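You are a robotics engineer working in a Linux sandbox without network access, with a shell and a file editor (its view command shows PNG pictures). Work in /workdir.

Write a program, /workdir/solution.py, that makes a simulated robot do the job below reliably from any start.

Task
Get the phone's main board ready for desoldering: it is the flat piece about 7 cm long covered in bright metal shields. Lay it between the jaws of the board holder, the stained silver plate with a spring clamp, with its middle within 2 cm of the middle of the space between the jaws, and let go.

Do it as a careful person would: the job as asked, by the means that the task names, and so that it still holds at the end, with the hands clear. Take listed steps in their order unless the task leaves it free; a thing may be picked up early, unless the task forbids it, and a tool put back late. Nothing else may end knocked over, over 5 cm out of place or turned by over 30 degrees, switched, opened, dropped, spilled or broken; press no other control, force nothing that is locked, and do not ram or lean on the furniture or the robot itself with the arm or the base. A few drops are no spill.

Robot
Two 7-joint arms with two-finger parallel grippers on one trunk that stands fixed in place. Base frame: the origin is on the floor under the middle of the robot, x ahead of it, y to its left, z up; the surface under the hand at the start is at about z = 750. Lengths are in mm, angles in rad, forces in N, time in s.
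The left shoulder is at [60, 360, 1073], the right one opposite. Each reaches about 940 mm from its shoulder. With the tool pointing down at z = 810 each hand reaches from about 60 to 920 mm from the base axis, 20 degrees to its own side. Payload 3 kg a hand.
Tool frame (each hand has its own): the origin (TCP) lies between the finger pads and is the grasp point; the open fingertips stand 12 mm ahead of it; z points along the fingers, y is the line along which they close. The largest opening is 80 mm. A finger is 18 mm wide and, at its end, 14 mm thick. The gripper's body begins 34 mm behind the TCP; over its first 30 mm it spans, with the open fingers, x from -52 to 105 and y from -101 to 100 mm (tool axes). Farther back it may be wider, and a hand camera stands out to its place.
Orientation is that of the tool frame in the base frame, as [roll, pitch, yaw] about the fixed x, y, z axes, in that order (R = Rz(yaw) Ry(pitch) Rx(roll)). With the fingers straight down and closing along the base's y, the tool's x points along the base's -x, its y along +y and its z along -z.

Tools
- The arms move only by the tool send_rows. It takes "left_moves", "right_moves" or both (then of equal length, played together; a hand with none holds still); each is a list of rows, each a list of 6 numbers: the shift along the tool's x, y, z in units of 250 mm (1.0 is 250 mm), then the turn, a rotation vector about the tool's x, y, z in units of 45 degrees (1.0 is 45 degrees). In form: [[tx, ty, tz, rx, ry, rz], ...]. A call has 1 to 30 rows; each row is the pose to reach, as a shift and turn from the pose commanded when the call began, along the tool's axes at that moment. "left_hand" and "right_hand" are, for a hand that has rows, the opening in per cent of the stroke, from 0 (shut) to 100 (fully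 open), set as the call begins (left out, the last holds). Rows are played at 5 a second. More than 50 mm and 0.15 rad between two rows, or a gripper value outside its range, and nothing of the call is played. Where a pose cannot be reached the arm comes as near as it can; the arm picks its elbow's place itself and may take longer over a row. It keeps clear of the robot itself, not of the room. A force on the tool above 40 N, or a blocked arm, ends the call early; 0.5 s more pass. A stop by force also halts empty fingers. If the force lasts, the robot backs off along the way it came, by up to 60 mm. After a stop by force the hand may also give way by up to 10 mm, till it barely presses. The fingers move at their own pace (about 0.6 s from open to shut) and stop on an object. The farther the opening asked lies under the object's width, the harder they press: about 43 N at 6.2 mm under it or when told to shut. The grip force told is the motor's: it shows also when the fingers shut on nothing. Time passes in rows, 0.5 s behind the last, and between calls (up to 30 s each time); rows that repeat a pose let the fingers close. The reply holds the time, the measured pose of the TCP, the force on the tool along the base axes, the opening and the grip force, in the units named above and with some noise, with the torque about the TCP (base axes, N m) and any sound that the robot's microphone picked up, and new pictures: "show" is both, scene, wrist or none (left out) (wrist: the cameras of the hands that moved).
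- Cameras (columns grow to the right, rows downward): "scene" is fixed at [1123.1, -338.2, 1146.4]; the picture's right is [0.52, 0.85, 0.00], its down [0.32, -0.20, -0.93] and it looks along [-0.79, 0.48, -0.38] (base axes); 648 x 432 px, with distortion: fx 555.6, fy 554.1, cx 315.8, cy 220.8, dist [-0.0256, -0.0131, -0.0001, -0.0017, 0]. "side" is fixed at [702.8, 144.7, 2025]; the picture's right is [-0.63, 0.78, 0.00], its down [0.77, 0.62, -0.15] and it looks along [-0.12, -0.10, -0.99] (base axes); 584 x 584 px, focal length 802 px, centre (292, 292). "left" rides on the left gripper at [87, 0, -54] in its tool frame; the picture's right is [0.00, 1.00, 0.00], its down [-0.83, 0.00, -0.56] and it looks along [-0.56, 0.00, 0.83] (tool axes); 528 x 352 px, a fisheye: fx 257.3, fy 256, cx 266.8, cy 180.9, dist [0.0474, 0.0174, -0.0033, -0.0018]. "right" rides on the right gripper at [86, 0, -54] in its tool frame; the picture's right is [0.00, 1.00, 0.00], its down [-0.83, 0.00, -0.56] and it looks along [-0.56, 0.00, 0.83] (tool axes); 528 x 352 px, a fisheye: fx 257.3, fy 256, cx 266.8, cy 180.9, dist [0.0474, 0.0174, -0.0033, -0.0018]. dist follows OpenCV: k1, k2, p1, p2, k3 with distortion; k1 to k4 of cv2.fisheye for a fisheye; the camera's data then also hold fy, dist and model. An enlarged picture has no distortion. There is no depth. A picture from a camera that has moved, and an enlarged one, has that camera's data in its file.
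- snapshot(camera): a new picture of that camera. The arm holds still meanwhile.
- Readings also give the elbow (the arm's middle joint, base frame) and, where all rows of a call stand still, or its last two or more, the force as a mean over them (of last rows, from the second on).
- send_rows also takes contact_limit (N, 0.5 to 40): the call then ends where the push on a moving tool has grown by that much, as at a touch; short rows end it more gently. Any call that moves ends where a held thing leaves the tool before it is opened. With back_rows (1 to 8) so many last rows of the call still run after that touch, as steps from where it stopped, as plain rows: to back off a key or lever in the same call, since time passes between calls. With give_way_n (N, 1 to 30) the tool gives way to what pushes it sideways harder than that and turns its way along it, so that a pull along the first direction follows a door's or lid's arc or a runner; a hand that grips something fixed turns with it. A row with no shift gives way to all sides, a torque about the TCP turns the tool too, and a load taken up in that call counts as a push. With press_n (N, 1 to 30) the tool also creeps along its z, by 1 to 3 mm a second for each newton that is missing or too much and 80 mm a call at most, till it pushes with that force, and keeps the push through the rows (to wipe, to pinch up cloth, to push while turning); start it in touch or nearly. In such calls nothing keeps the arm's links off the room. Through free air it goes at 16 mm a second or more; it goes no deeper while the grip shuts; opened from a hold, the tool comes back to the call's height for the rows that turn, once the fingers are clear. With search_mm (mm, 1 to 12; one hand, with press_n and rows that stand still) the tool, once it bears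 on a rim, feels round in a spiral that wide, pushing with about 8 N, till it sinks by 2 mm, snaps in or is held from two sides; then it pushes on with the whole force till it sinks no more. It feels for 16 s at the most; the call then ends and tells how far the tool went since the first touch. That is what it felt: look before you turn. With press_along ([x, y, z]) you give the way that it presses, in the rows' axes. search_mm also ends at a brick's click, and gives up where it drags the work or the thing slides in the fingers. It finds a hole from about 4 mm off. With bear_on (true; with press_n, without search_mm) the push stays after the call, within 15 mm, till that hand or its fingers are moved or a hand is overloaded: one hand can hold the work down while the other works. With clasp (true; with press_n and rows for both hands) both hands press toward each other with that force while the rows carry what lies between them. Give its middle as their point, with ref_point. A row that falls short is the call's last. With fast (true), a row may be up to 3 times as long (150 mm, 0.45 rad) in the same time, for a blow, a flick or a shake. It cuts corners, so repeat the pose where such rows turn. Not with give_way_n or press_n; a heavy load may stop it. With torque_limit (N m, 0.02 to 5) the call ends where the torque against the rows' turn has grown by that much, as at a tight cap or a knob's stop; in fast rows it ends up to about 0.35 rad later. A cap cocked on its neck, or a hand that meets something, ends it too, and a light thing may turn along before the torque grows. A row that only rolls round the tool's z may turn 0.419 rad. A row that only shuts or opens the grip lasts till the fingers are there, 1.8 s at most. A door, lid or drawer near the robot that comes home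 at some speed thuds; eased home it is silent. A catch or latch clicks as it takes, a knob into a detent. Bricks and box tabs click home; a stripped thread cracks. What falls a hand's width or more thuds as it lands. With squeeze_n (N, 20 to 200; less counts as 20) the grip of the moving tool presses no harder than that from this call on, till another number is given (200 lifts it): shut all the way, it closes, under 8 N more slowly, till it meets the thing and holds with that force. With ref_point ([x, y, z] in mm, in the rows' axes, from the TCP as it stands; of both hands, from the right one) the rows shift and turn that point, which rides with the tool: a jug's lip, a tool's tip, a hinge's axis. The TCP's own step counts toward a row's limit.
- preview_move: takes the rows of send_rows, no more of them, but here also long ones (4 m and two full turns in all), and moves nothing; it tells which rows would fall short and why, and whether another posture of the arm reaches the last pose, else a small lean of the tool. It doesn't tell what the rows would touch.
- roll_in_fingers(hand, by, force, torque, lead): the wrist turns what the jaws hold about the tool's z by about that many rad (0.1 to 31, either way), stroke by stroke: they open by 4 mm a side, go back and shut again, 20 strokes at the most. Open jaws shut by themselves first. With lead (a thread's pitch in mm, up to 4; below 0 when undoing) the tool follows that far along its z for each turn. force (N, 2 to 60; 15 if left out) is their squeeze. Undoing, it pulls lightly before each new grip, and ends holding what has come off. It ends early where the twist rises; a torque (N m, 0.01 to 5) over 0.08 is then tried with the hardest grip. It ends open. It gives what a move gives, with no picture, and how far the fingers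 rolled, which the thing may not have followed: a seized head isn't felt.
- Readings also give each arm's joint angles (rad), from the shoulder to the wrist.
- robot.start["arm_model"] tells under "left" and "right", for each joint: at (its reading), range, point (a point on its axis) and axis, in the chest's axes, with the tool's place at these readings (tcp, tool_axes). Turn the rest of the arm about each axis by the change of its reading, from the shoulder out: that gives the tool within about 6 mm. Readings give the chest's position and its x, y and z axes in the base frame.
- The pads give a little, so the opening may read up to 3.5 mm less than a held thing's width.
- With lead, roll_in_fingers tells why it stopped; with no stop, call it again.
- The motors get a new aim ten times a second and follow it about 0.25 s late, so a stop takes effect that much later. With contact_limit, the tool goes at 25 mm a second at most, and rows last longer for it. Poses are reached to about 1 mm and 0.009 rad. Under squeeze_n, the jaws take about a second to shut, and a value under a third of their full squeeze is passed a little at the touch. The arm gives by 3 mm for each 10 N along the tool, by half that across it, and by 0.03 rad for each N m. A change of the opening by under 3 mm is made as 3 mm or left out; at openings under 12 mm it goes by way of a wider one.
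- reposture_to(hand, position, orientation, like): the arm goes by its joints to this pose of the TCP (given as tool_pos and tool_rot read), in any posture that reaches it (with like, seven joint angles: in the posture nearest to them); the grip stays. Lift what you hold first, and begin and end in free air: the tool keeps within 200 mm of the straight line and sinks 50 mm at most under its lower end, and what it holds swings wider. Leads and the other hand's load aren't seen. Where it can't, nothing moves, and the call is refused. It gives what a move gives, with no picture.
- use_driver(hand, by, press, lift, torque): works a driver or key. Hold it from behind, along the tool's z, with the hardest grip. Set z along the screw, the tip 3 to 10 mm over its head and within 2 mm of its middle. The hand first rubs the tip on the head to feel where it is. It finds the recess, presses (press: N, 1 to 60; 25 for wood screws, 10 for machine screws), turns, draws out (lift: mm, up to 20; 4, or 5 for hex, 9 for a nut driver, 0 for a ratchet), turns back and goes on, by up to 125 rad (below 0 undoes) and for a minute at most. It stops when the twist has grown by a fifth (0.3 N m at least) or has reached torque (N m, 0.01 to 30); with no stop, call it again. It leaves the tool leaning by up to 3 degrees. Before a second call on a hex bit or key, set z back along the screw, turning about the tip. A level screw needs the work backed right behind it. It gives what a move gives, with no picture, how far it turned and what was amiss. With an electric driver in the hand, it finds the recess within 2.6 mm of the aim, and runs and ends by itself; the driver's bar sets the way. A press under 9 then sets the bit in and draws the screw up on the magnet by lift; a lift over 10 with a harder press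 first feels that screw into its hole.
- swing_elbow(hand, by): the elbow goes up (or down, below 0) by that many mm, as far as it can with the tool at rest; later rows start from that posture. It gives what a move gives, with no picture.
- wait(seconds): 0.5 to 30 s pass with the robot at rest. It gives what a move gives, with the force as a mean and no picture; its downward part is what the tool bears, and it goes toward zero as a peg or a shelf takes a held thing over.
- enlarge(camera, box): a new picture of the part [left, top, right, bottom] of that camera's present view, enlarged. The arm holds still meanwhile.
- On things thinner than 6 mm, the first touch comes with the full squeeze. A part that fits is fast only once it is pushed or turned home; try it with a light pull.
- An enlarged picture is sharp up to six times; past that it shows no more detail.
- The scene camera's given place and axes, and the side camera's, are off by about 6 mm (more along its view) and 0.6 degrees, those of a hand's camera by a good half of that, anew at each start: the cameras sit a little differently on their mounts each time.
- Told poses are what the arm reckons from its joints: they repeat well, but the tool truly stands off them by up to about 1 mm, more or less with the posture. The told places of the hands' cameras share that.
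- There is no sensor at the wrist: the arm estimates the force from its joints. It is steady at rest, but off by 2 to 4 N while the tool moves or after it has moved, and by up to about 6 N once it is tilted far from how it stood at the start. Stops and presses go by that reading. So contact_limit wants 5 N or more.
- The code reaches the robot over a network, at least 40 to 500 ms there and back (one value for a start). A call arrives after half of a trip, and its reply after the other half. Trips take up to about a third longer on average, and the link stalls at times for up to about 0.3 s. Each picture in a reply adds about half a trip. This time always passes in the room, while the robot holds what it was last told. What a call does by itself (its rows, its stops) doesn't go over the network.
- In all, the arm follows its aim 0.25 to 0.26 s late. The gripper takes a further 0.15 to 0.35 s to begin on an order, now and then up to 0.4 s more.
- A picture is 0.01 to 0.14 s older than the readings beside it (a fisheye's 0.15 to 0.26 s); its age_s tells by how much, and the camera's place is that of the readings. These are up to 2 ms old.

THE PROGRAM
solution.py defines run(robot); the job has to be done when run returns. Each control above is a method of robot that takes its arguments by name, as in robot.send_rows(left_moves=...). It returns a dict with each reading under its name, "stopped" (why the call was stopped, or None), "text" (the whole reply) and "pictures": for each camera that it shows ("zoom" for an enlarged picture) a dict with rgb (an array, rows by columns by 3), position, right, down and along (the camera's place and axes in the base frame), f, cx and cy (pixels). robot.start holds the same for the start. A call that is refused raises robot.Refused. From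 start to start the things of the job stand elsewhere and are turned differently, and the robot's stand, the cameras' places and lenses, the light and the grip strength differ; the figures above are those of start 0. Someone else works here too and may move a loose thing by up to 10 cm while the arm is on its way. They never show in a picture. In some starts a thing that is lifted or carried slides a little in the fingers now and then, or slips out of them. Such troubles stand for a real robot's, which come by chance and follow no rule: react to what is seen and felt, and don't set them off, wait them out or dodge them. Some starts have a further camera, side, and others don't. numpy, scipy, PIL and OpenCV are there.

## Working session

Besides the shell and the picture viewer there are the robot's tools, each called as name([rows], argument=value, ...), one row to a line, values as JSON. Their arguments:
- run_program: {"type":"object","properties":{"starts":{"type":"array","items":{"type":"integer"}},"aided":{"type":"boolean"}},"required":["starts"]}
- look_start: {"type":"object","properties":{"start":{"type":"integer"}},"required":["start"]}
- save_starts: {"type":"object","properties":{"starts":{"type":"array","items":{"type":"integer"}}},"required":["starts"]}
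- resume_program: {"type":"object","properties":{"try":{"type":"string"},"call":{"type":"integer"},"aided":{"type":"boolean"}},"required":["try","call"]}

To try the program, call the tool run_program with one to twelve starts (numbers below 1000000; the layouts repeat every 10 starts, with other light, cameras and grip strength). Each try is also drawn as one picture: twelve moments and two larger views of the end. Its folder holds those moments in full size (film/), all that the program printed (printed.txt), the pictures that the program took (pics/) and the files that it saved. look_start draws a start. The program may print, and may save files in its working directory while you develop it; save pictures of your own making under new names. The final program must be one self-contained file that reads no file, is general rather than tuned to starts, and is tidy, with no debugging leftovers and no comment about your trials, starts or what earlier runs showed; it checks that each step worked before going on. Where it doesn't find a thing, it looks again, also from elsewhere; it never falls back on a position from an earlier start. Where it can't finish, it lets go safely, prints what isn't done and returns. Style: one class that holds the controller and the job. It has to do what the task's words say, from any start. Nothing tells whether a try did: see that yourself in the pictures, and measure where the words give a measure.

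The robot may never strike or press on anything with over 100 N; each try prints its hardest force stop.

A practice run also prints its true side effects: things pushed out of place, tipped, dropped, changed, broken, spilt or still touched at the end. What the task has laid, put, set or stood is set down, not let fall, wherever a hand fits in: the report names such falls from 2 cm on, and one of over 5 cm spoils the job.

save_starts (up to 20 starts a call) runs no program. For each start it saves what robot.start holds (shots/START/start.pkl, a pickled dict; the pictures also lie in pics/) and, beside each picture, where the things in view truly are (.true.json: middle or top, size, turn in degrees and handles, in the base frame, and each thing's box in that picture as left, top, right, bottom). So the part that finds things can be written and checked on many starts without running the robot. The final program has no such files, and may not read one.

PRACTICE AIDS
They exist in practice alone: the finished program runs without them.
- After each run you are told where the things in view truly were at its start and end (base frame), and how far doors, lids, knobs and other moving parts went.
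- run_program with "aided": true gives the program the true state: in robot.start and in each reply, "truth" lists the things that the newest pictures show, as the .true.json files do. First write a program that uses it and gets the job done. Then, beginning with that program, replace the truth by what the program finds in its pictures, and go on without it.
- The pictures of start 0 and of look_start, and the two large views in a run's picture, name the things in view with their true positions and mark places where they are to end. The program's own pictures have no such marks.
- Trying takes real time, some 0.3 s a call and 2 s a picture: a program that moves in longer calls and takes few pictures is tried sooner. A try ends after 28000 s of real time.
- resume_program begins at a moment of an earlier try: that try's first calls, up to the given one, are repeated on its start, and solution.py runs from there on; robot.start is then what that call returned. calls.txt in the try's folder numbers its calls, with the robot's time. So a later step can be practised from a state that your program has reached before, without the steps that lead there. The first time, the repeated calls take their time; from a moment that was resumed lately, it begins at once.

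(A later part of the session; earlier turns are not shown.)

```bash
cd /workdir && ls && wc -l src/*.py && cat src/a_head.py src/b_geo.py
```

```text
Q.pkl
__pycache__
ba.py
bk.py
bm.py
body.py
c_models_v1.py
d_vision_v1.py
dev.py
e1.py
e_job_v1.py
e_job_v2.py
e_job_v3.py
ed.py
h.sh
hm.py
lib.py
lp.py
mk.sh
n.sh
pics
pics.py
runs
s.sh
shots
sift.py
sl.py
solution.py
src
start0
t1.py
t2.py
t3.py
tools.py
top.py
v1.py
view
vt.py
x1.py
x11.py
x12.py
x13.py
x2.py
x3.py
x4.py
x5.py
x6.py
x7.py
x8.py
x9.py
xr.py
xr1.py
   12 src/a_head.py
   81 src/b_geo.py
   85 src/c_models.py
  164 src/d_vision.py
  646 src/e_job.py
  988 total
"""Seat a phone's main board between the jaws of a spring board holder.

Lengths are in mm, angles in rad. A pose is a 4 x 4 matrix. Board and holder are
found by fitting drawings of them to the pictures of the hand cameras.
"""
from collections import namedtuple

import cv2
import numpy as np
from scipy.optimize import least_squares
from scipy.spatial.transform import Rotation


# ---------------------------------------------------------------- geometry

def pose_of(x=0.0, y=0.0, z=0.0, yaw=0.0, pitch=0.0, roll=0.0):
    pose = np.eye(4)
    pose[:3, :3] = Rotation.from_euler("xyz", [roll, pitch, yaw]).as_matrix()
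    pose[:3, 3] = x, y, z
    return pose


def apply(pose, points):
    return np.asarray(points, float) @ pose[:3, :3].T + pose[:3, 3]


def shifted(pose, by):
    """The pose moved along the base axes."""
    return pose_of(*by) @ pose


def at_height(pose, z):
    return shifted(pose, (0, 0, z - pose[2, 3]))


def between(a, b):
    """Pose b in the axes of pose a."""
    return np.linalg.inv(a) @ b


def gap(a, b):
    """The distance and the angle between two poses."""
    step = between(a, b)
    return np.linalg.norm(step[:3, 3]), Rotation.from_matrix(step[:3, :3]).magnitude()


def line(a, b, step):
    """Poses on the way from a to b, step mm apart at the most and with a turn to match."""
    distance, angle = gap(a, b)
    count = int(max(distance / step, angle / min(0.12, step / 60))) + 1
    shift, turn = between(a, b)[:3, 3], Rotation.from_matrix(between(a, b)[:3, :3]).as_rotvec()
    return [a @ pose_of(*shift * i / count, *Rotation.from_rotvec(turn * i / count).as_euler("xyz")[::-1])
            for i in range(1, count + 1)]


def yaw_of(pose):
    return float(np.arctan2(pose[1, 0], pose[0, 0]))


def tilt_of(pose):
    return float(np.arccos(min(1.0, abs(pose[2, 2]))))


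def wrap(angle):
    return (angle + np.pi) % (2 * np.pi) - np.pi


def project(picture, points):
    """Pixel positions of base-frame points."""
    ray = np.asarray(points, float) - picture["position"]
    x, y, z = (ray @ np.asarray(picture[axis]) for axis in ("right", "down", "along"))
    k = picture.get("dist")
    if picture.get("model") == "fisheye":
        radius = np.hypot(x, y) + 1e-9
        angle = np.arctan2(radius, z)
        scale = angle * np.polyval([*k[3::-1], 1], angle ** 2) / radius
    else:
        scale = 1 / np.maximum(z, 1e-3)
        if k is not None:
            scale = scale * np.polyval([k[1], k[0], 1], np.minimum((x * x + y * y) * scale ** 2, 1.5))
    return np.stack([picture["cx"] + picture["f"] * x * scale,
                     picture["cy"] + picture.get("fy", picture["f"]) * y * scale], -1)


def in_view(picture, pixels):
    rows, columns = picture["rgb"].shape[:2]
    return np.all((pixels > 1) & (pixels < (columns - 2, rows - 2)), -1)


def sample(image, pixels):
    pixels = np.clip(pixels, -9, 9999).astype(np.float32)
    return cv2.remap(image, pixels[..., 0], pixels[..., 1], cv2.INTER_LINEAR, borderMode=cv2.BORDER_REPLICATE)
```

```bash
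cd /workdir && cat src/e_job.py | head -420
```

```text
def locate(model, picture, guess, span, slack_z, slack_tilt, marks=None):
    """Searches within span mm of a guess, and anywhere for the marks, then fits; returns the quality and the pose."""
    if picture is None:
        return 0.0, guess
    _, pose = search(model, picture, guess, (span, span), np.arange(-3, 4) * 0.05, model["spacing"] / 2, 1)[0]
    fits = [fit(model, picture, start, widest, slack_z, slack_tilt) for start, widest in ((pose, 4), (pose, 2), (guess, 2))]
    if marks is not None and max(quality for quality, _ in fits) < 0.75:
        fits += [fit(model, picture, pose, 3, 6, 0.2) for pose in recognise(model, marks, picture)]
    return max(fits, key=lambda f: f[0])


def bare_mat(picture, spots):
    """Which of a grid of spots on the bench show the blue mat."""
    pixels = project(picture, spots)
    colour = sample(cv2.GaussianBlur(picture["rgb"], (0, 0), 1), pixels).astype(float)
    return (colour[..., BLUE] > 1.4 * colour[..., RED] + 10) & in_view(picture, pixels)


# ---------------------------------------------------------------- the job

FINGERS_DOWN = np.diag([-1.0, 1.0, -1.0, 1.0])
ALL_YAWS = np.arange(36) * np.pi / 18
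REACH = 775              # from a shoulder, level, with the fingers down
BENCH_Z = 753            # about where the mat lies; the pictures and the fingers find the rest
PLATE_Z = BENCH_Z + 12
TOOL_Z = BENCH_Z + 17    # the tops of the slim tools on the mat
CARRY_Z = BENCH_Z + 52   # the board passes just over the things on the mat
TRAVEL_Z = BENCH_Z + 150
TIP = 12                 # the fingertips ahead of the TCP
HALF_LENGTH = 30.9       # of the board
THICKNESS = 3            # of the board with its shields
LEDGE = 7.8              # the floor of the jaws' grooves over the holder's plate
OVER_LEDGE = 32.4        # with its front edge there, the board's rear edge comes down on the fixed jaws' ledge
PRESS = -2.3             # aimed so far under the ledge, the board bears on it with about 5 N
SLANT = np.radians(7)    # of the board as its front edge goes into the sprung jaw
CROSSWISE = -0.7         # the board's yaw on its way
FINGER = 14              # thickness
STROKE = 80
ATTEMPTS = 40
SEARCHES = 4             # of the whole bench, by the two hands in turn
OTHER = {"left": "right", "right": "left"}

# Ways to take the board: the place between the fingers in the board's axes, the board's width there,
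# the room left beside each edge, whether it only serves to make that room, and what speaks against it.
Way = namedtuple("Way", "place width room clears drawback")
ACROSS, BY_ENDS = (pose_of(2.5), 39), (pose_of(0, 6, yaw=np.pi / 2), 62)
WAYS = [Way(*ACROSS, 10, False, 0), Way(*ACROSS, 5, False, 0.05),
        Way(pose_of(20), 39, 4, False, 0.3), Way(pose_of(-24, 2.5), 34, 4, False, 0.4),
        Way(*BY_ENDS, 5, False, 0.25), *(Way(pose_of(0, y, yaw=np.pi / 2), 62, 4, False, 0.3) for y in (-4, 16)),
        Way(*ACROSS, 4, True, 1.1), Way(*BY_ENDS, 4, True, 1.2)]

# Each hand's way from the bench to its place of rest; the left one keeps off the microscope.
WAY_OUT = {"left": [pose_of(290, 90, 1000), pose_of(285, 300, 1000)],
           "right": [pose_of(500, -260, 960), pose_of(290, -400, 1000)]}


class BoardSeater:
    """Works the robot. A hand's pose is that of its TCP, with x ahead and z up when the fingers point down.

    A step that finds that it has not worked raises RuntimeError; the job then goes on from what is seen.
    """

    def __init__(self, robot):
        self.robot = robot
        self.reply = robot.start
        self.aim = {hand: self.measured(hand) for hand in WAY_OUT}
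        self.hand = "right"      # the one at work
        self.sight_error = {}    # how far off each hand's camera sees things, in the hand's axes, as found by touch
        self.asked = STROKE      # the opening that the fingers were last sent to
        self.board = None
        self.side = BOARD        # the one that lies up
        self.holder = None
        self.holder_seen = False
        self.blanks = 0          # searches in a row that have found nothing
        self.done = False
        self.marks = None        # the details on the board
        self.picture = None      # the last one that showed the board
        self.grip = None         # the board's pose in the hand, while it is held
        self.taken = None        # the hand's pose when it took the board
        self.tried = []          # the ways that have missed since the board was last lifted, with its pose then
        self.rest = None         # a clear spot on the mat
        self.lane = None         # where the holder was found; the way there runs along y, in front of all tall things

    # -------- moving

    def measured(self, hand=None, reply=None):
        hand, reply = hand or self.hand, reply or self.reply
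        roll, pitch, yaw = reply[f"{hand}_tool_rot"]
        return pose_of(*reply[f"{hand}_tool_pos"], yaw, pitch, roll) @ FINGERS_DOWN

    def from_shoulder(self, hand, points):
        shoulder = np.add(self.robot.start["chest position"], self.robot.start["arm_model"][hand]["point"][0])
        return (points - shoulder)[..., :2]

    def reaches(self, hand, points):
        return np.linalg.norm(self.from_shoulder(hand, points), axis=-1) < REACH

    def send(self, poses, opening=None, **options):
        """Plays one row for each pose; returns why the hand did not get to the last, or None."""
        if opening is not None:
            options[f"{self.hand}_hand"] = opening
        for first in range(0, len(poses), 30):
            part = poses[first:first + 30]
            steps = [between(self.aim[self.hand] @ FINGERS_DOWN, pose @ FINGERS_DOWN) for pose in part]
            rows = [[*s[:3, 3] / 250, *Rotation.from_matrix(s[:3, :3]).as_rotvec() / (np.pi / 4)] for s in steps]
            self.reply = self.robot.send_rows(**{f"{self.hand}_moves": np.array(rows).tolist()}, **options)
            distance, angle = gap(part[-1], self.measured())
            if self.reply["stopped"] or distance > 8 or angle > 0.06:
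                self.aim[self.hand] = self.measured()
                return self.reply["stopped"] or "the arm fell short"
            self.aim[self.hand] = part[-1]
        return None

    def move(self, *targets, step=40, **options):
        """Goes through the targets along straight lines, step mm to a row, and comes to rest."""
        poses = [self.aim[self.hand]]
        for target in targets:
            poses += line(poses[-1], target, step)
        trouble = self.send(poses[1:] + poses[-1:] * 2, **options)
        if trouble:
            raise RuntimeError(trouble)

    def nudge(self, target):
        """Goes slowly to the target, and aims beyond it by as much as friction holds the arm back."""
        self.move(target, step=1.5)
        for _ in range(2):
            miss = (target - self.measured())[:2, 3]
            if np.hypot(*miss) > 0.7:
                self.move(shifted(self.aim[self.hand], (*miss, 0)), step=1)

    def lower(self, target, doubt):
        """Goes down toward the target, and doubt mm beyond; returns whether something was touched."""
        for height, step, limit in ((doubt + 4, 4, 8), (-doubt, 1, 5)):
            start, end = self.aim[self.hand], shifted(target, (0, 0, height))
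            if end[2, 3] < start[2, 3] and self.send(line(start, end, step), contact_limit=limit):
                return True
        return False

    def feel(self, target, doubt):
        """Like lower, but makes sure of the touch, and leaves the fingertips just resting there."""
        for _ in range(3):
            if not self.lower(target, doubt):
                return False
            touch = self.measured()[2, 3]
            self.send([shifted(self.aim[self.hand], (0, 0, -2))] * 3)
            self.move(shifted(self.measured(), (0, 0, 0.2)))
            if self.measured()[2, 3] > touch - 1.2:
                break
        return True

    def width(self):
        return self.reply[f"{self.hand}_grip_width"]

    def set_fingers(self, width):
        """A stop by force halts the fingers; they are then sent on once more."""
        self.asked = min(width, STROKE)
        for _ in range(2):
            if not self.send([self.aim[self.hand]] * 7, 100 * self.asked / STROKE):
                return

    def holds(self):
        return self.width() > self.asked + 3

    def travel(self, target, **options):
        """Takes the empty hand to the target, over everything on the bench if that is far."""
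        start = self.aim[self.hand]
        z = max(start[2, 3], target[2, 3], TRAVEL_Z if np.hypot(*(target - start)[:2, 3]) > 60 else 0)
        self.move(at_height(start, z), at_height(target, z), target, **options)

    def change_hand(self, hand):
        if hand != self.hand:
            self.travel(WAY_OUT[self.hand][0])
            self.move(WAY_OUT[self.hand][1])
            self.hand = hand
            self.move(WAY_OUT[hand][0])

    # -------- looking

    def corrected(self, picture):
        error = self.measured()[:3, :3] @ self.sight_error.get(self.hand, np.zeros(3))
        return dict(picture, position=picture["position"] - error)

    def snapshot(self):
        return self.corrected(self.robot.snapshot(camera=self.hand)["pictures"][self.hand])

    def close_up(self, pose, radius):
        """An enlarged picture of the place of a pose, or None if that is out of view."""
        camera = dict(self.robot.start["pictures"][self.hand])
        moved = self.measured() @ np.linalg.inv(self.measured(reply=self.robot.start))
        camera.update({axis: moved[:3, :3] @ camera[axis] for axis in ("right", "down", "along")},
                      position=apply(moved, camera["position"]))
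        if not in_view(camera, project(camera, pose[:3, 3])):
            return None
        ring = project(camera, apply(pose, [(x, y, 0) for x, y in disc(0, 0, radius)]))
        ring = np.clip(ring, 0, camera["rgb"].shape[1::-1])
        frame = [int(v) for v in (*ring.min(0), *ring.max(0))]
        return self.corrected(self.robot.enlarge(camera=self.hand, box=frame)["pictures"]["zoom"])

    def see_board(self, guess, side, radius=60):
        """Whether the board lies at about the guess with that side up; its pose is kept."""
        picture = self.close_up(guess, radius)
        quality, pose = locate(side, picture, guess, 10, 6, 0.1, self.marks if side is BOARD else None)
        seen = quality > (0.45 if side is BOARD else 0.6)
        if seen:
            self.board, self.side, self.picture = pose, side, picture
        return seen

    def see_holder(self, guess, picture=None):
        """Whether the holder stands at about the guess; its pose is kept."""
        picture = picture or self.close_up(guess @ pose_of(20), 85)
        quality, pose = locate(HOLDER, picture, guess, 20, 6, 0.005)
        self.holder_seen = quality > 0.35
        if self.holder_seen:
            self.holder = pose
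        return self.holder_seen

    def spot_board(self, picture):
        """Searches a hand camera's whole picture and checks the likely places from close up."""
        plane = pose_of(*self.measured()[:2, 3], BENCH_Z)
        if self.marks is not None and self.see_board(plane, BOARD, 100):
            return True
        extent = min(330, 1.4 * (picture["position"][2] - BENCH_Z))
        return any(self.see_board(guess, side) for side in ((BOARD,) if self.marks is None else (BOARD, BOARD_BACK))
                   for _, guess in search(side, picture, plane, (extent,) * 2, ALL_YAWS, 1.5, 4))

    def spot_holder(self):
        plane = pose_of(*self.measured()[:2, 3], PLATE_Z)
        if self.holder is not None and self.see_holder(self.holder):
            return True
        picture = self.snapshot()
        extent = min(400, 1.8 * (picture["position"][2] - PLATE_Z))
        found = any(self.see_holder(guess) for _, guess in search(HOLDER, picture, plane, (extent,) * 2, ALL_YAWS, 3, 4))
        if found and self.lane is None:
            self.lane = self.holder[:2, 3]
        return found

    def find_holder(self):
        """Looks over the place where the holder was last, then from farther off."""
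        views = [pose_of(450, 40, 950), pose_of(520, -100, 950, 0.5), pose_of(400, 120, 950, 0.3)]
        if self.holder is not None:
            views.insert(0, pose_of(self.lane[0] - 20, self.lane[1] - 60, TRAVEL_Z))
        for view in views:
            self.travel(view)
            if self.spot_holder():
                return
        self.blanks += 1
        raise RuntimeError("the board holder is not to be seen")

    def find_board(self):
        """Looks where the board was last, then from more and more places along the bench."""
        if self.board is not None and self.see_board(self.board, self.side):
            return
        last = self.measured() if self.board is None else self.board
        x, y = self.lane
        views = [pose_of(last[0, 3], min(last[1, 3], y), TRAVEL_Z)]
        views += sorted((pose_of(x, y - along, TRAVEL_Z + 30, yaw) for along, yaw in
                         ((60, 0), (200, 0.4), (340, -0.4), (480, 0.4), (620, -0.4))), key=lambda v: gap(v, last)[0])
        for view in [None] + [view for view in views if self.reaches(self.hand, view[:3, 3])]:
            if view is not None:
                self.travel(view)
            picture = self.snapshot()
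            if self.spot_board(picture):
                if self.rest is None:
                    self.choose_rest(picture)
                return
        self.blanks += 1
        raise RuntimeError("the board is not to be seen")

    def choose_rest(self, picture):
        """Keeps the clearest spot of the mat that both hands reach."""
        x, y = self.lane
        spots = np.dstack(np.meshgrid(x + np.arange(-100, 160, 2), y + np.arange(-640, -80, 2), BENCH_Z))
        free = bare_mat(picture, spots) | (np.linalg.norm(spots - self.board[:3, 3], axis=-1) < 42)
        room = cv2.distanceTransform(np.pad(free, 1).astype(np.uint8), cv2.DIST_L2, 5)[1:-1, 1:-1]
        room *= self.reaches("left", spots) & self.reaches("right", spots)
        self.rest = spots[np.unravel_index(room.argmax(), room.shape)]

    def from_rest(self):
        return np.hypot(*(self.board[:2, 3] - self.rest[:2]))

    def see_grip(self, picture=None):
        """Whether the board is seen in the hand; how it lies there is kept."""
        guess = self.measured() @ self.grip
        quality, pose = locate(self.side, picture or self.close_up(guess, 48), guess, 10, 2, 0.1)
        seen = quality > 0.4 and self.holds() and gap(guess, pose)[0] < 15
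        if seen:
            self.board, self.grip = pose, between(self.measured(), pose)
        return seen

    def check_both(self):
        """Measures the held board and the holder in one picture."""
        picture = self.close_up(self.holder @ pose_of(12, 0, 5), 68)
        if not self.see_grip(picture):
            raise RuntimeError("the board is not seen in the hand")
        if not self.see_holder(self.holder, picture):
            raise RuntimeError("the holder is not where it was")

    # -------- taking the board

    def make_room(self):
        """Takes the left hand away from the holder, which it looks for on its way."""
        self.move(WAY_OUT["right"][0])
        self.hand = "left"
        start = self.aim["left"]
        aside = shifted(start, (0, WAY_OUT["left"][0][1, 3] - start[1, 3], 0))
        for view in (aside, *WAY_OUT["left"]):
            self.move(view)
            if not self.holder_seen:
                self.spot_holder()

    def outward(self, pose):
        """The upright pose of the hand at a pose, half a turn round if it would else face its shoulder."""
        facing = pose[:2, 0] @ self.from_shoulder(self.hand, pose[:3, 3]) > 0
        return pose_of(*pose[:3, 3], yaw_of(pose) + (0 if facing else np.pi))

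    def grip_pose(self, way):
        """The hand's pose that has the fingertips level with the lower of the edges that they are to hold.

        It leans a trifle toward the board's thin tabs, so that the finger there does not pass over them.
        """
        middle = self.board @ way.place
        upright = shifted(self.outward(middle), (0, 0, TIP - abs(middle[2, 1]) * way.width / 2))
        return upright @ pose_of(roll=0.012 * upright[:3, 1] @ self.board[:3, 1])

    def hover(self, way):
        """Takes the hand over the board and measures the board from there."""
        before = self.board
        self.travel(shifted(self.grip_pose(way), (0, 0, 55)))
        self.find_board()
        distance, angle = gap(before, self.board)
        if distance > 20 or angle > 0.4:
            raise RuntimeError("the board has moved")

    def leeway(self, way):
        """How far over their aim the fingertips still catch the board's edges."""
        return 2.5 + 5 * abs((self.board @ way.place)[2, 0])

    def hindrance(self, way):
        """How much speaks against a way: things under the fingers, a slope between them, earlier misses."""
        middle = self.board @ way.place
        across = way.width / 2 + way.room + np.linspace(-1, FINGER + 1, 9)
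        spots = apply(self.outward(middle), np.dstack(np.meshgrid(np.linspace(-10, 10, 9), np.r_[-across, across], 0)))
        spots[..., 2] = np.maximum(spots[..., 2], BENCH_Z + 6)
        covered = 1 - bare_mat(self.picture, spots).reshape(2, -1).mean(1).min()
        if way.clears:
            cost = 0.2 * covered
        else:
            depth = TOOL_Z + TIP - self.grip_pose(way)[2, 3] - self.leeway(way)
            among_things = np.clip(depth / 10, 0.2, 1) if self.tried else 0.2
            cost = among_things * np.interp(covered, (0, 0.25, 1), (0, 0.8, 1)) + 8 * max(0, abs(middle[2, 1]) - 0.1)
        misses = [pose for tried, pose in self.tried if tried.place is way.place and tried.clears == way.clears]
        return way.drawback + cost + sum(1 if np.less(gap(pose, self.board), (6, 0.1)).all() else 0.3 for pose in misses)

    def choose_way(self, may_clear):
        x, y, z = between(self.holder, self.board)[:3, 3]
        on_holder = -45 < x < 80 and abs(y) < 42 and z > -4
        ways = WAYS[:2] if self.engaged() else [way for way in WAYS if not way.clears or may_clear and not on_holder]
        way = min(ways, key=self.hindrance)
        self.tried.append((way, self.board))
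        return way

    def touch_board(self, way):
        """Sets the shut fingers on top of the board; returns how much lower that lies than it seemed to."""
        middle = self.board @ way.place
        top = shifted(self.outward(middle), (0, 0, TIP + THICKNESS + np.abs(middle[2, :2]) @ (9, FINGER)))
        self.move(shifted(top, (0, 0, 30)), opening=0, step=10)
        if not self.feel(top, 12):
            raise RuntimeError("the board is not felt where it was seen")
        return top[2, 3] - self.measured()[2, 3]

    def step_into_room(self):
        """The step over bare mat that takes the board farthest from the things beside it, or None."""
        picture = self.close_up(self.board, 85)

        def bare(step, length, width):
            spots = np.dstack(np.meshgrid(np.arange(-length, length + 1, 2), np.arange(-width, width + 1, 2), 0)) + step
            covered_now = (np.abs(spots[..., :2]) < (35, 24)).all(-1)
            return (bare_mat(picture, apply(self.board, spots)) | covered_now).mean()

        steps = [apply(pose_of(yaw=yaw), (25, 0, 0)) for yaw in ALL_YAWS]
        steps = [step for step in steps if bare(step, 32, 20) > 0.98]
        return self.board[:3, :3] @ max(steps, key=lambda step: bare(step, 40, 44)) if steps else None

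    def clear_beside(self, way):
        """With shut fingers on the board, draws it down from what it leans on, or out into free room.

        Where there is no such room, they ease aside what lies against it.
        """
        middle = self.board @ way.place
        leans = tilt_of(middle) > 0.17
        draw = -22 * middle[2, :2] @ middle[:3, :2].T / np.sin(tilt_of(middle)) if leans else self.step_into_room()
        self.touch_board(way)
        if draw is None:
            steps = [(0, 0, 1) + side * (way.width / 2 + way.room + 4) * middle[:3, 1] for side in (0, 1, -1, 0)]
        else:
            steps = [(0, 0, -3), draw + (0, 0, -3)]
        self.move(*(shifted(self.aim[self.hand], step) for step in steps), step=3, contact_limit=20)
        self.tried = [(tried, pose) for tried, pose in self.tried if tried.clears]
        self.board = self.board if draw is None else shifted(self.board, draw / 2)
        self.hover(WAYS[0])

    def gauge(self):
        """Finds by touch how far off in height the hand's camera sees things."""
        error = self.touch_board(WAYS[0])
        self.hover(WAYS[0])
        self.sight_error[self.hand], self.holder = np.array([0, 0, error]), at_height(self.holder, PLATE_Z)
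        self.find_board()

    def close_on(self, way, target):
        """Sets the fingertips beside the board, as low as they go, and closes them on its edges."""
        self.move(shifted(target, (0, 0, 35)), opening=100 * (way.width + 2 * way.room) / STROKE, step=10)
        self.feel(target, 3)
        if self.measured()[2, 3] - target[2, 3] > self.leeway(way):
            raise RuntimeError("a finger has come down on something")
        self.taken, self.grip = self.measured(), between(self.measured(), self.board)
        roll = self.grip[1, 2]
        self.set_fingers(way.width + 3)
        self.set_fingers(way.width - 7)
```

```bash
cd /workdir && sed -n 420,650p src/e_job.py
```

```text
        self.set_fingers(way.width - 7)
        as_expected = abs(self.width() + 0.7 - way.width) < 2
        if not self.holds():
            self.set_fingers(self.asked - 14)
        seen = self.see_grip()
        if not (abs(self.grip[1, 2] - roll) < 0.1 and self.width() < way.width + 3 and (seen or as_expected)):
            raise RuntimeError("the fingers have not closed on the board's edges")
        if seen and as_expected and way.place is ACROSS[0] and self.well_held():
            self.sight_error[self.hand][1] += self.grip[1, 3]
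            self.grip[1, 3] = 0
            self.tried = self.tried[:-1]

    def pick(self):
        self.hover(WAYS[0])
        if self.hand not in self.sight_error:
            self.gauge()
        if self.marks is None:
            self.marks = marks_of(BOARD, self.picture, self.board)
        way = self.choose_way(may_clear=True)
        if way.clears:
            self.clear_beside(way)
            way = self.choose_way(may_clear=False)
        self.close_on(way, self.grip_pose(way))

    def take_deeper(self):
        """Gets a firmer hold than the very fingertips give, by rocking the board on the clear spot of the mat.

        Each time that one of its ends bears on the mat, its edges ride farther up between the fingers.
        """
        x, y = self.from_shoulder(self.hand, self.rest)
        upright = pose_of(*self.rest + (0, 0, TIP), np.arctan2(y, x) - 1.45)
        z = self.aim[self.hand][2, 3] + 14
        self.move(at_height(self.aim[self.hand], z), at_height(upright, z), step=12)
        self.feel(upright, 4)
        tips = shifted(self.aim[self.hand], (0, 0, -TIP))
        for _ in range(3):
            self.move(*(tips @ pose_of(z=height, pitch=lean) @ pose_of(z=TIP)
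                        for height, lean in ((7, 0), (6, 0.8), (7, 0.2), (2, -0.27), (7, 0))), step=6)

    def overhang(self):
        """How far the held board hangs under the fingertips."""
        return max(0, -TIP - apply(self.grip, [(x, y, 0) for x, y in BOARD_OUTLINE])[:, 2].min())

    def lift(self):
        """Returns whether the board is seen to be well held."""
        self.move(at_height(self.aim[self.hand], CARRY_Z + self.overhang()), step=10)
        if not self.holds():
            raise RuntimeError("the board has not come along")
        self.tried = []
        return self.see_grip() and self.well_held()

    def well_held(self):
        """Whether the board is held straight and by its broad tab, as it must be to go into the holder."""
        along, _, height = np.linalg.inv(self.grip)[:3, 3]
        straight = self.side is BOARD and abs(self.grip[0, 0]) > 0.95 and tilt_of(self.grip) < 0.14
        return straight and -5 < along < 11 and height > TIP - 5.5

    def crosswise(self, x, y, z):
        """The hand's pose that holds the board across the slim tools on the bench: it cannot fall between them so."""
        return pose_of(x, y, z, wrap(2 * (CROSSWISE - yaw_of(self.grip))) / 2)

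    def carry(self, target):
        """Takes the board low along the lane to over the target."""
        z = CARRY_Z + self.overhang()
        start, target = at_height(self.aim[self.hand], z), at_height(target, z)
        way = [start]
        if np.hypot(*(target - start)[:2, 3]) > 120:
            way += [self.crosswise(self.lane[0], min(pose[1, 3], self.lane[1] - 100), z) for pose in (start, target)]
        self.move(*way, target, step=45)

    def set_down(self):
        """Lays the board on the clear spot of the mat."""
        target = self.crosswise(*self.rest + (0, 0, TIP + self.overhang()))
        self.carry(target)
        self.lower(target, 6)
        self.let_go()

    def let_go(self):
        if self.grip is not None:
            self.board, self.grip = self.measured() @ self.grip, None
            self.set_fingers(self.width() + 11)
        self.move(at_height(self.aim[self.hand], max(self.aim[self.hand][2, 3], CARRY_Z + 12)), step=10)

    def turn_over(self):
        """Stands the board on its end on the mat, and leads it over till it falls on its other side.

        The hand leans back to take it and forward to stand it up; for the rest it swivels between the fingers.
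        """
        back, forward = 0.3, 0.9
        self.hover(WAYS[0])
        spot = self.outward(self.board @ WAYS[0].place)

        def hand_at(x, z, lean):
            return spot @ pose_of(x, 0, z, pitch=lean) @ pose_of(5, 0, TIP - 1.3)

        self.close_on(WAYS[0], hand_at(0, 2.5, -back))
        length, slope = HALF_LENGTH + between(spot, self.board)[0, 3], back + forward
        self.move(hand_at(-35, length + 10, -back), hand_at(-35, length + 10, forward), step=10)
        self.feel(hand_at(-35, length * np.sin(slope), forward), 4)
        foot = length * np.cos(slope) - 35
        self.move(*(hand_at(foot - (length - 3) * np.cos(angle), (length - 3) * np.sin(angle), min(forward, 2.8 - angle))
                    for angle in np.linspace(slope, 2.2, 9)), step=3)
        self.let_go()
        self.move(shifted(spot, (0, 0, 80)))

    # -------- seating it

    def front_edge(self):
        """The middle of the board's lower edge at the sprung jaw, in the holder's axes."""
        board = between(self.holder, self.board)
        return apply(board, (HALF_LENGTH * np.sign(board[0, 0]), 0, 0))

    def engaged(self):
        """Whether the board's front edge is in the groove of the sprung jaw."""
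        x, y, z = self.front_edge()
        straight = self.side is BOARD and abs(between(self.holder, self.board)[0, 0]) > 0.98
        return straight and 26 < x < 37 and abs(y) < 20 and abs(z - LEDGE) < 2

    def seating(self, x, height, slant):
        """The hand's pose that has the board's front edge at x in the holder, so high over the ledge."""
        side, turn = (-4, 0) if self.grip[0, 0] > 0 else (7, np.pi)
        board = pose_of(x, side, LEDGE + height, pitch=slant) @ pose_of(-HALF_LENGTH, yaw=turn)
        return self.holder @ board @ np.linalg.inv(self.grip)

    def enter(self):
        """Brings the board in aslant and sets its front edge on the ledge of the sprung jaw."""
        self.carry(self.seating(22, 0, SLANT))
        self.check_both()
        self.move(self.seating(22, 16, SLANT), self.seating(22, 7, SLANT), step=4)
        self.check_both()
        self.move(self.seating(22, 2.2, SLANT), step=1.5)
        self.nudge(self.seating(28.5, 2.2, SLANT))
        self.move(shifted(self.aim[self.hand], (0, 0, PRESS - 2.2)), step=1.5)

    def clamp(self):
        """Pushes the sprung jaw back with the board, till its rear edge is over the fixed jaws' ledge, and lowers that.

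        The board bears down on the sprung jaw meanwhile, so that the holder does not slide away.
        """
        press = PRESS
        for _ in range(4):
            board = between(self.holder, self.measured() @ self.grip)
            slant = np.clip(-board[2, 0] * np.sign(board[0, 0]), 0.08, SLANT)
            self.nudge(self.seating(OVER_LEDGE, press, slant))
            self.check_both()
            if not self.engaged():
                raise RuntimeError("the board's edge is not in the sprung jaw")
            if abs(self.front_edge()[0] - OVER_LEDGE) < 0.6:
                break
            if self.front_edge()[0] < OVER_LEDGE:
                press += 0.3 * PRESS
        lead = (*(self.aim[self.hand] - self.measured())[:2, 3], 0)
        self.move(shifted(self.seating(OVER_LEDGE, PRESS, 0.03), lead), self.seating(HALF_LENGTH, PRESS / 1.5, -0.007), step=1)
        self.let_go()

    def seated(self):
        """Whether the board lies level in the grooves of the jaws."""
        if self.side is not BOARD or np.hypot(*(self.board - self.holder)[:2, 3]) > 80 or not self.see_holder(self.holder):
            return False
        board = between(self.holder, self.board)
        ends = apply(board, [(-HALF_LENGTH, 6, 0), (HALF_LENGTH, 6, 0)])
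        return abs(board[0, 3]) < 1 and abs(board[1, 3]) < 15 and np.abs(ends[:, 2] - LEDGE).max() < 1

    # -------- the whole

    def attempt(self):
        """Takes the board one stage on from where it lies: to the other hand's reach, or into the jaws."""
        if self.blanks:
            self.change_hand(OTHER[self.hand])
        if not self.holder_seen:
            self.find_holder()
        self.find_board()
        self.blanks = 0
        self.done = self.seated()
        if self.done:
            return
        if self.side is BOARD_BACK and self.from_rest() < 15:
            self.change_hand("right")
            self.turn_over()
            return
        placer = "right" if self.reaches("right", self.holder[:3, 3]) else "left"
        self.change_hand(placer if self.reaches(placer, self.board[:3, 3]) else OTHER[placer])
        self.pick()
        if not self.engaged():
            if self.hand == placer and self.well_held() and self.from_rest() < 140:
                self.take_deeper()
            if not self.lift() or self.hand != placer:
                self.set_down()
                return
            self.enter()
        self.clamp()

    def recover(self):
        """Leaves the hand empty after a step that has not worked; what it still holds is set down."""
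        if self.grip is not None and self.holds():
            if self.measured()[2, 3] > CARRY_Z - 5:
                self.carry(self.taken)
            self.lower(at_height(self.aim[self.hand], BENCH_Z + TIP), 4)
        self.let_go()

    def withdraw(self):
        self.travel(pose_of(450, min(self.aim[self.hand][1, 3], 60), TRAVEL_Z + 30))

    def works(self, step):
        """Runs a step; returns whether it came to its end."""
        try:
            step()
        except (RuntimeError, self.robot.Refused) as trouble:
            print(f"{step.__name__}: {trouble}")
            return False
        return True

    def work(self):
        self.works(self.make_room)
        self.hand = "right"
        for _ in range(ATTEMPTS):
            if not self.works(self.attempt) and not self.works(self.recover):
                self.works(self.let_go)
            if self.done or self.blanks == SEARCHES:
                break
        self.works(self.withdraw)
        print("The board is clamped between the jaws of the holder." if self.done else
              "Not done: the board is not clamped between the jaws of the holder.")


def run(robot):
    BoardSeater(robot).work()
```

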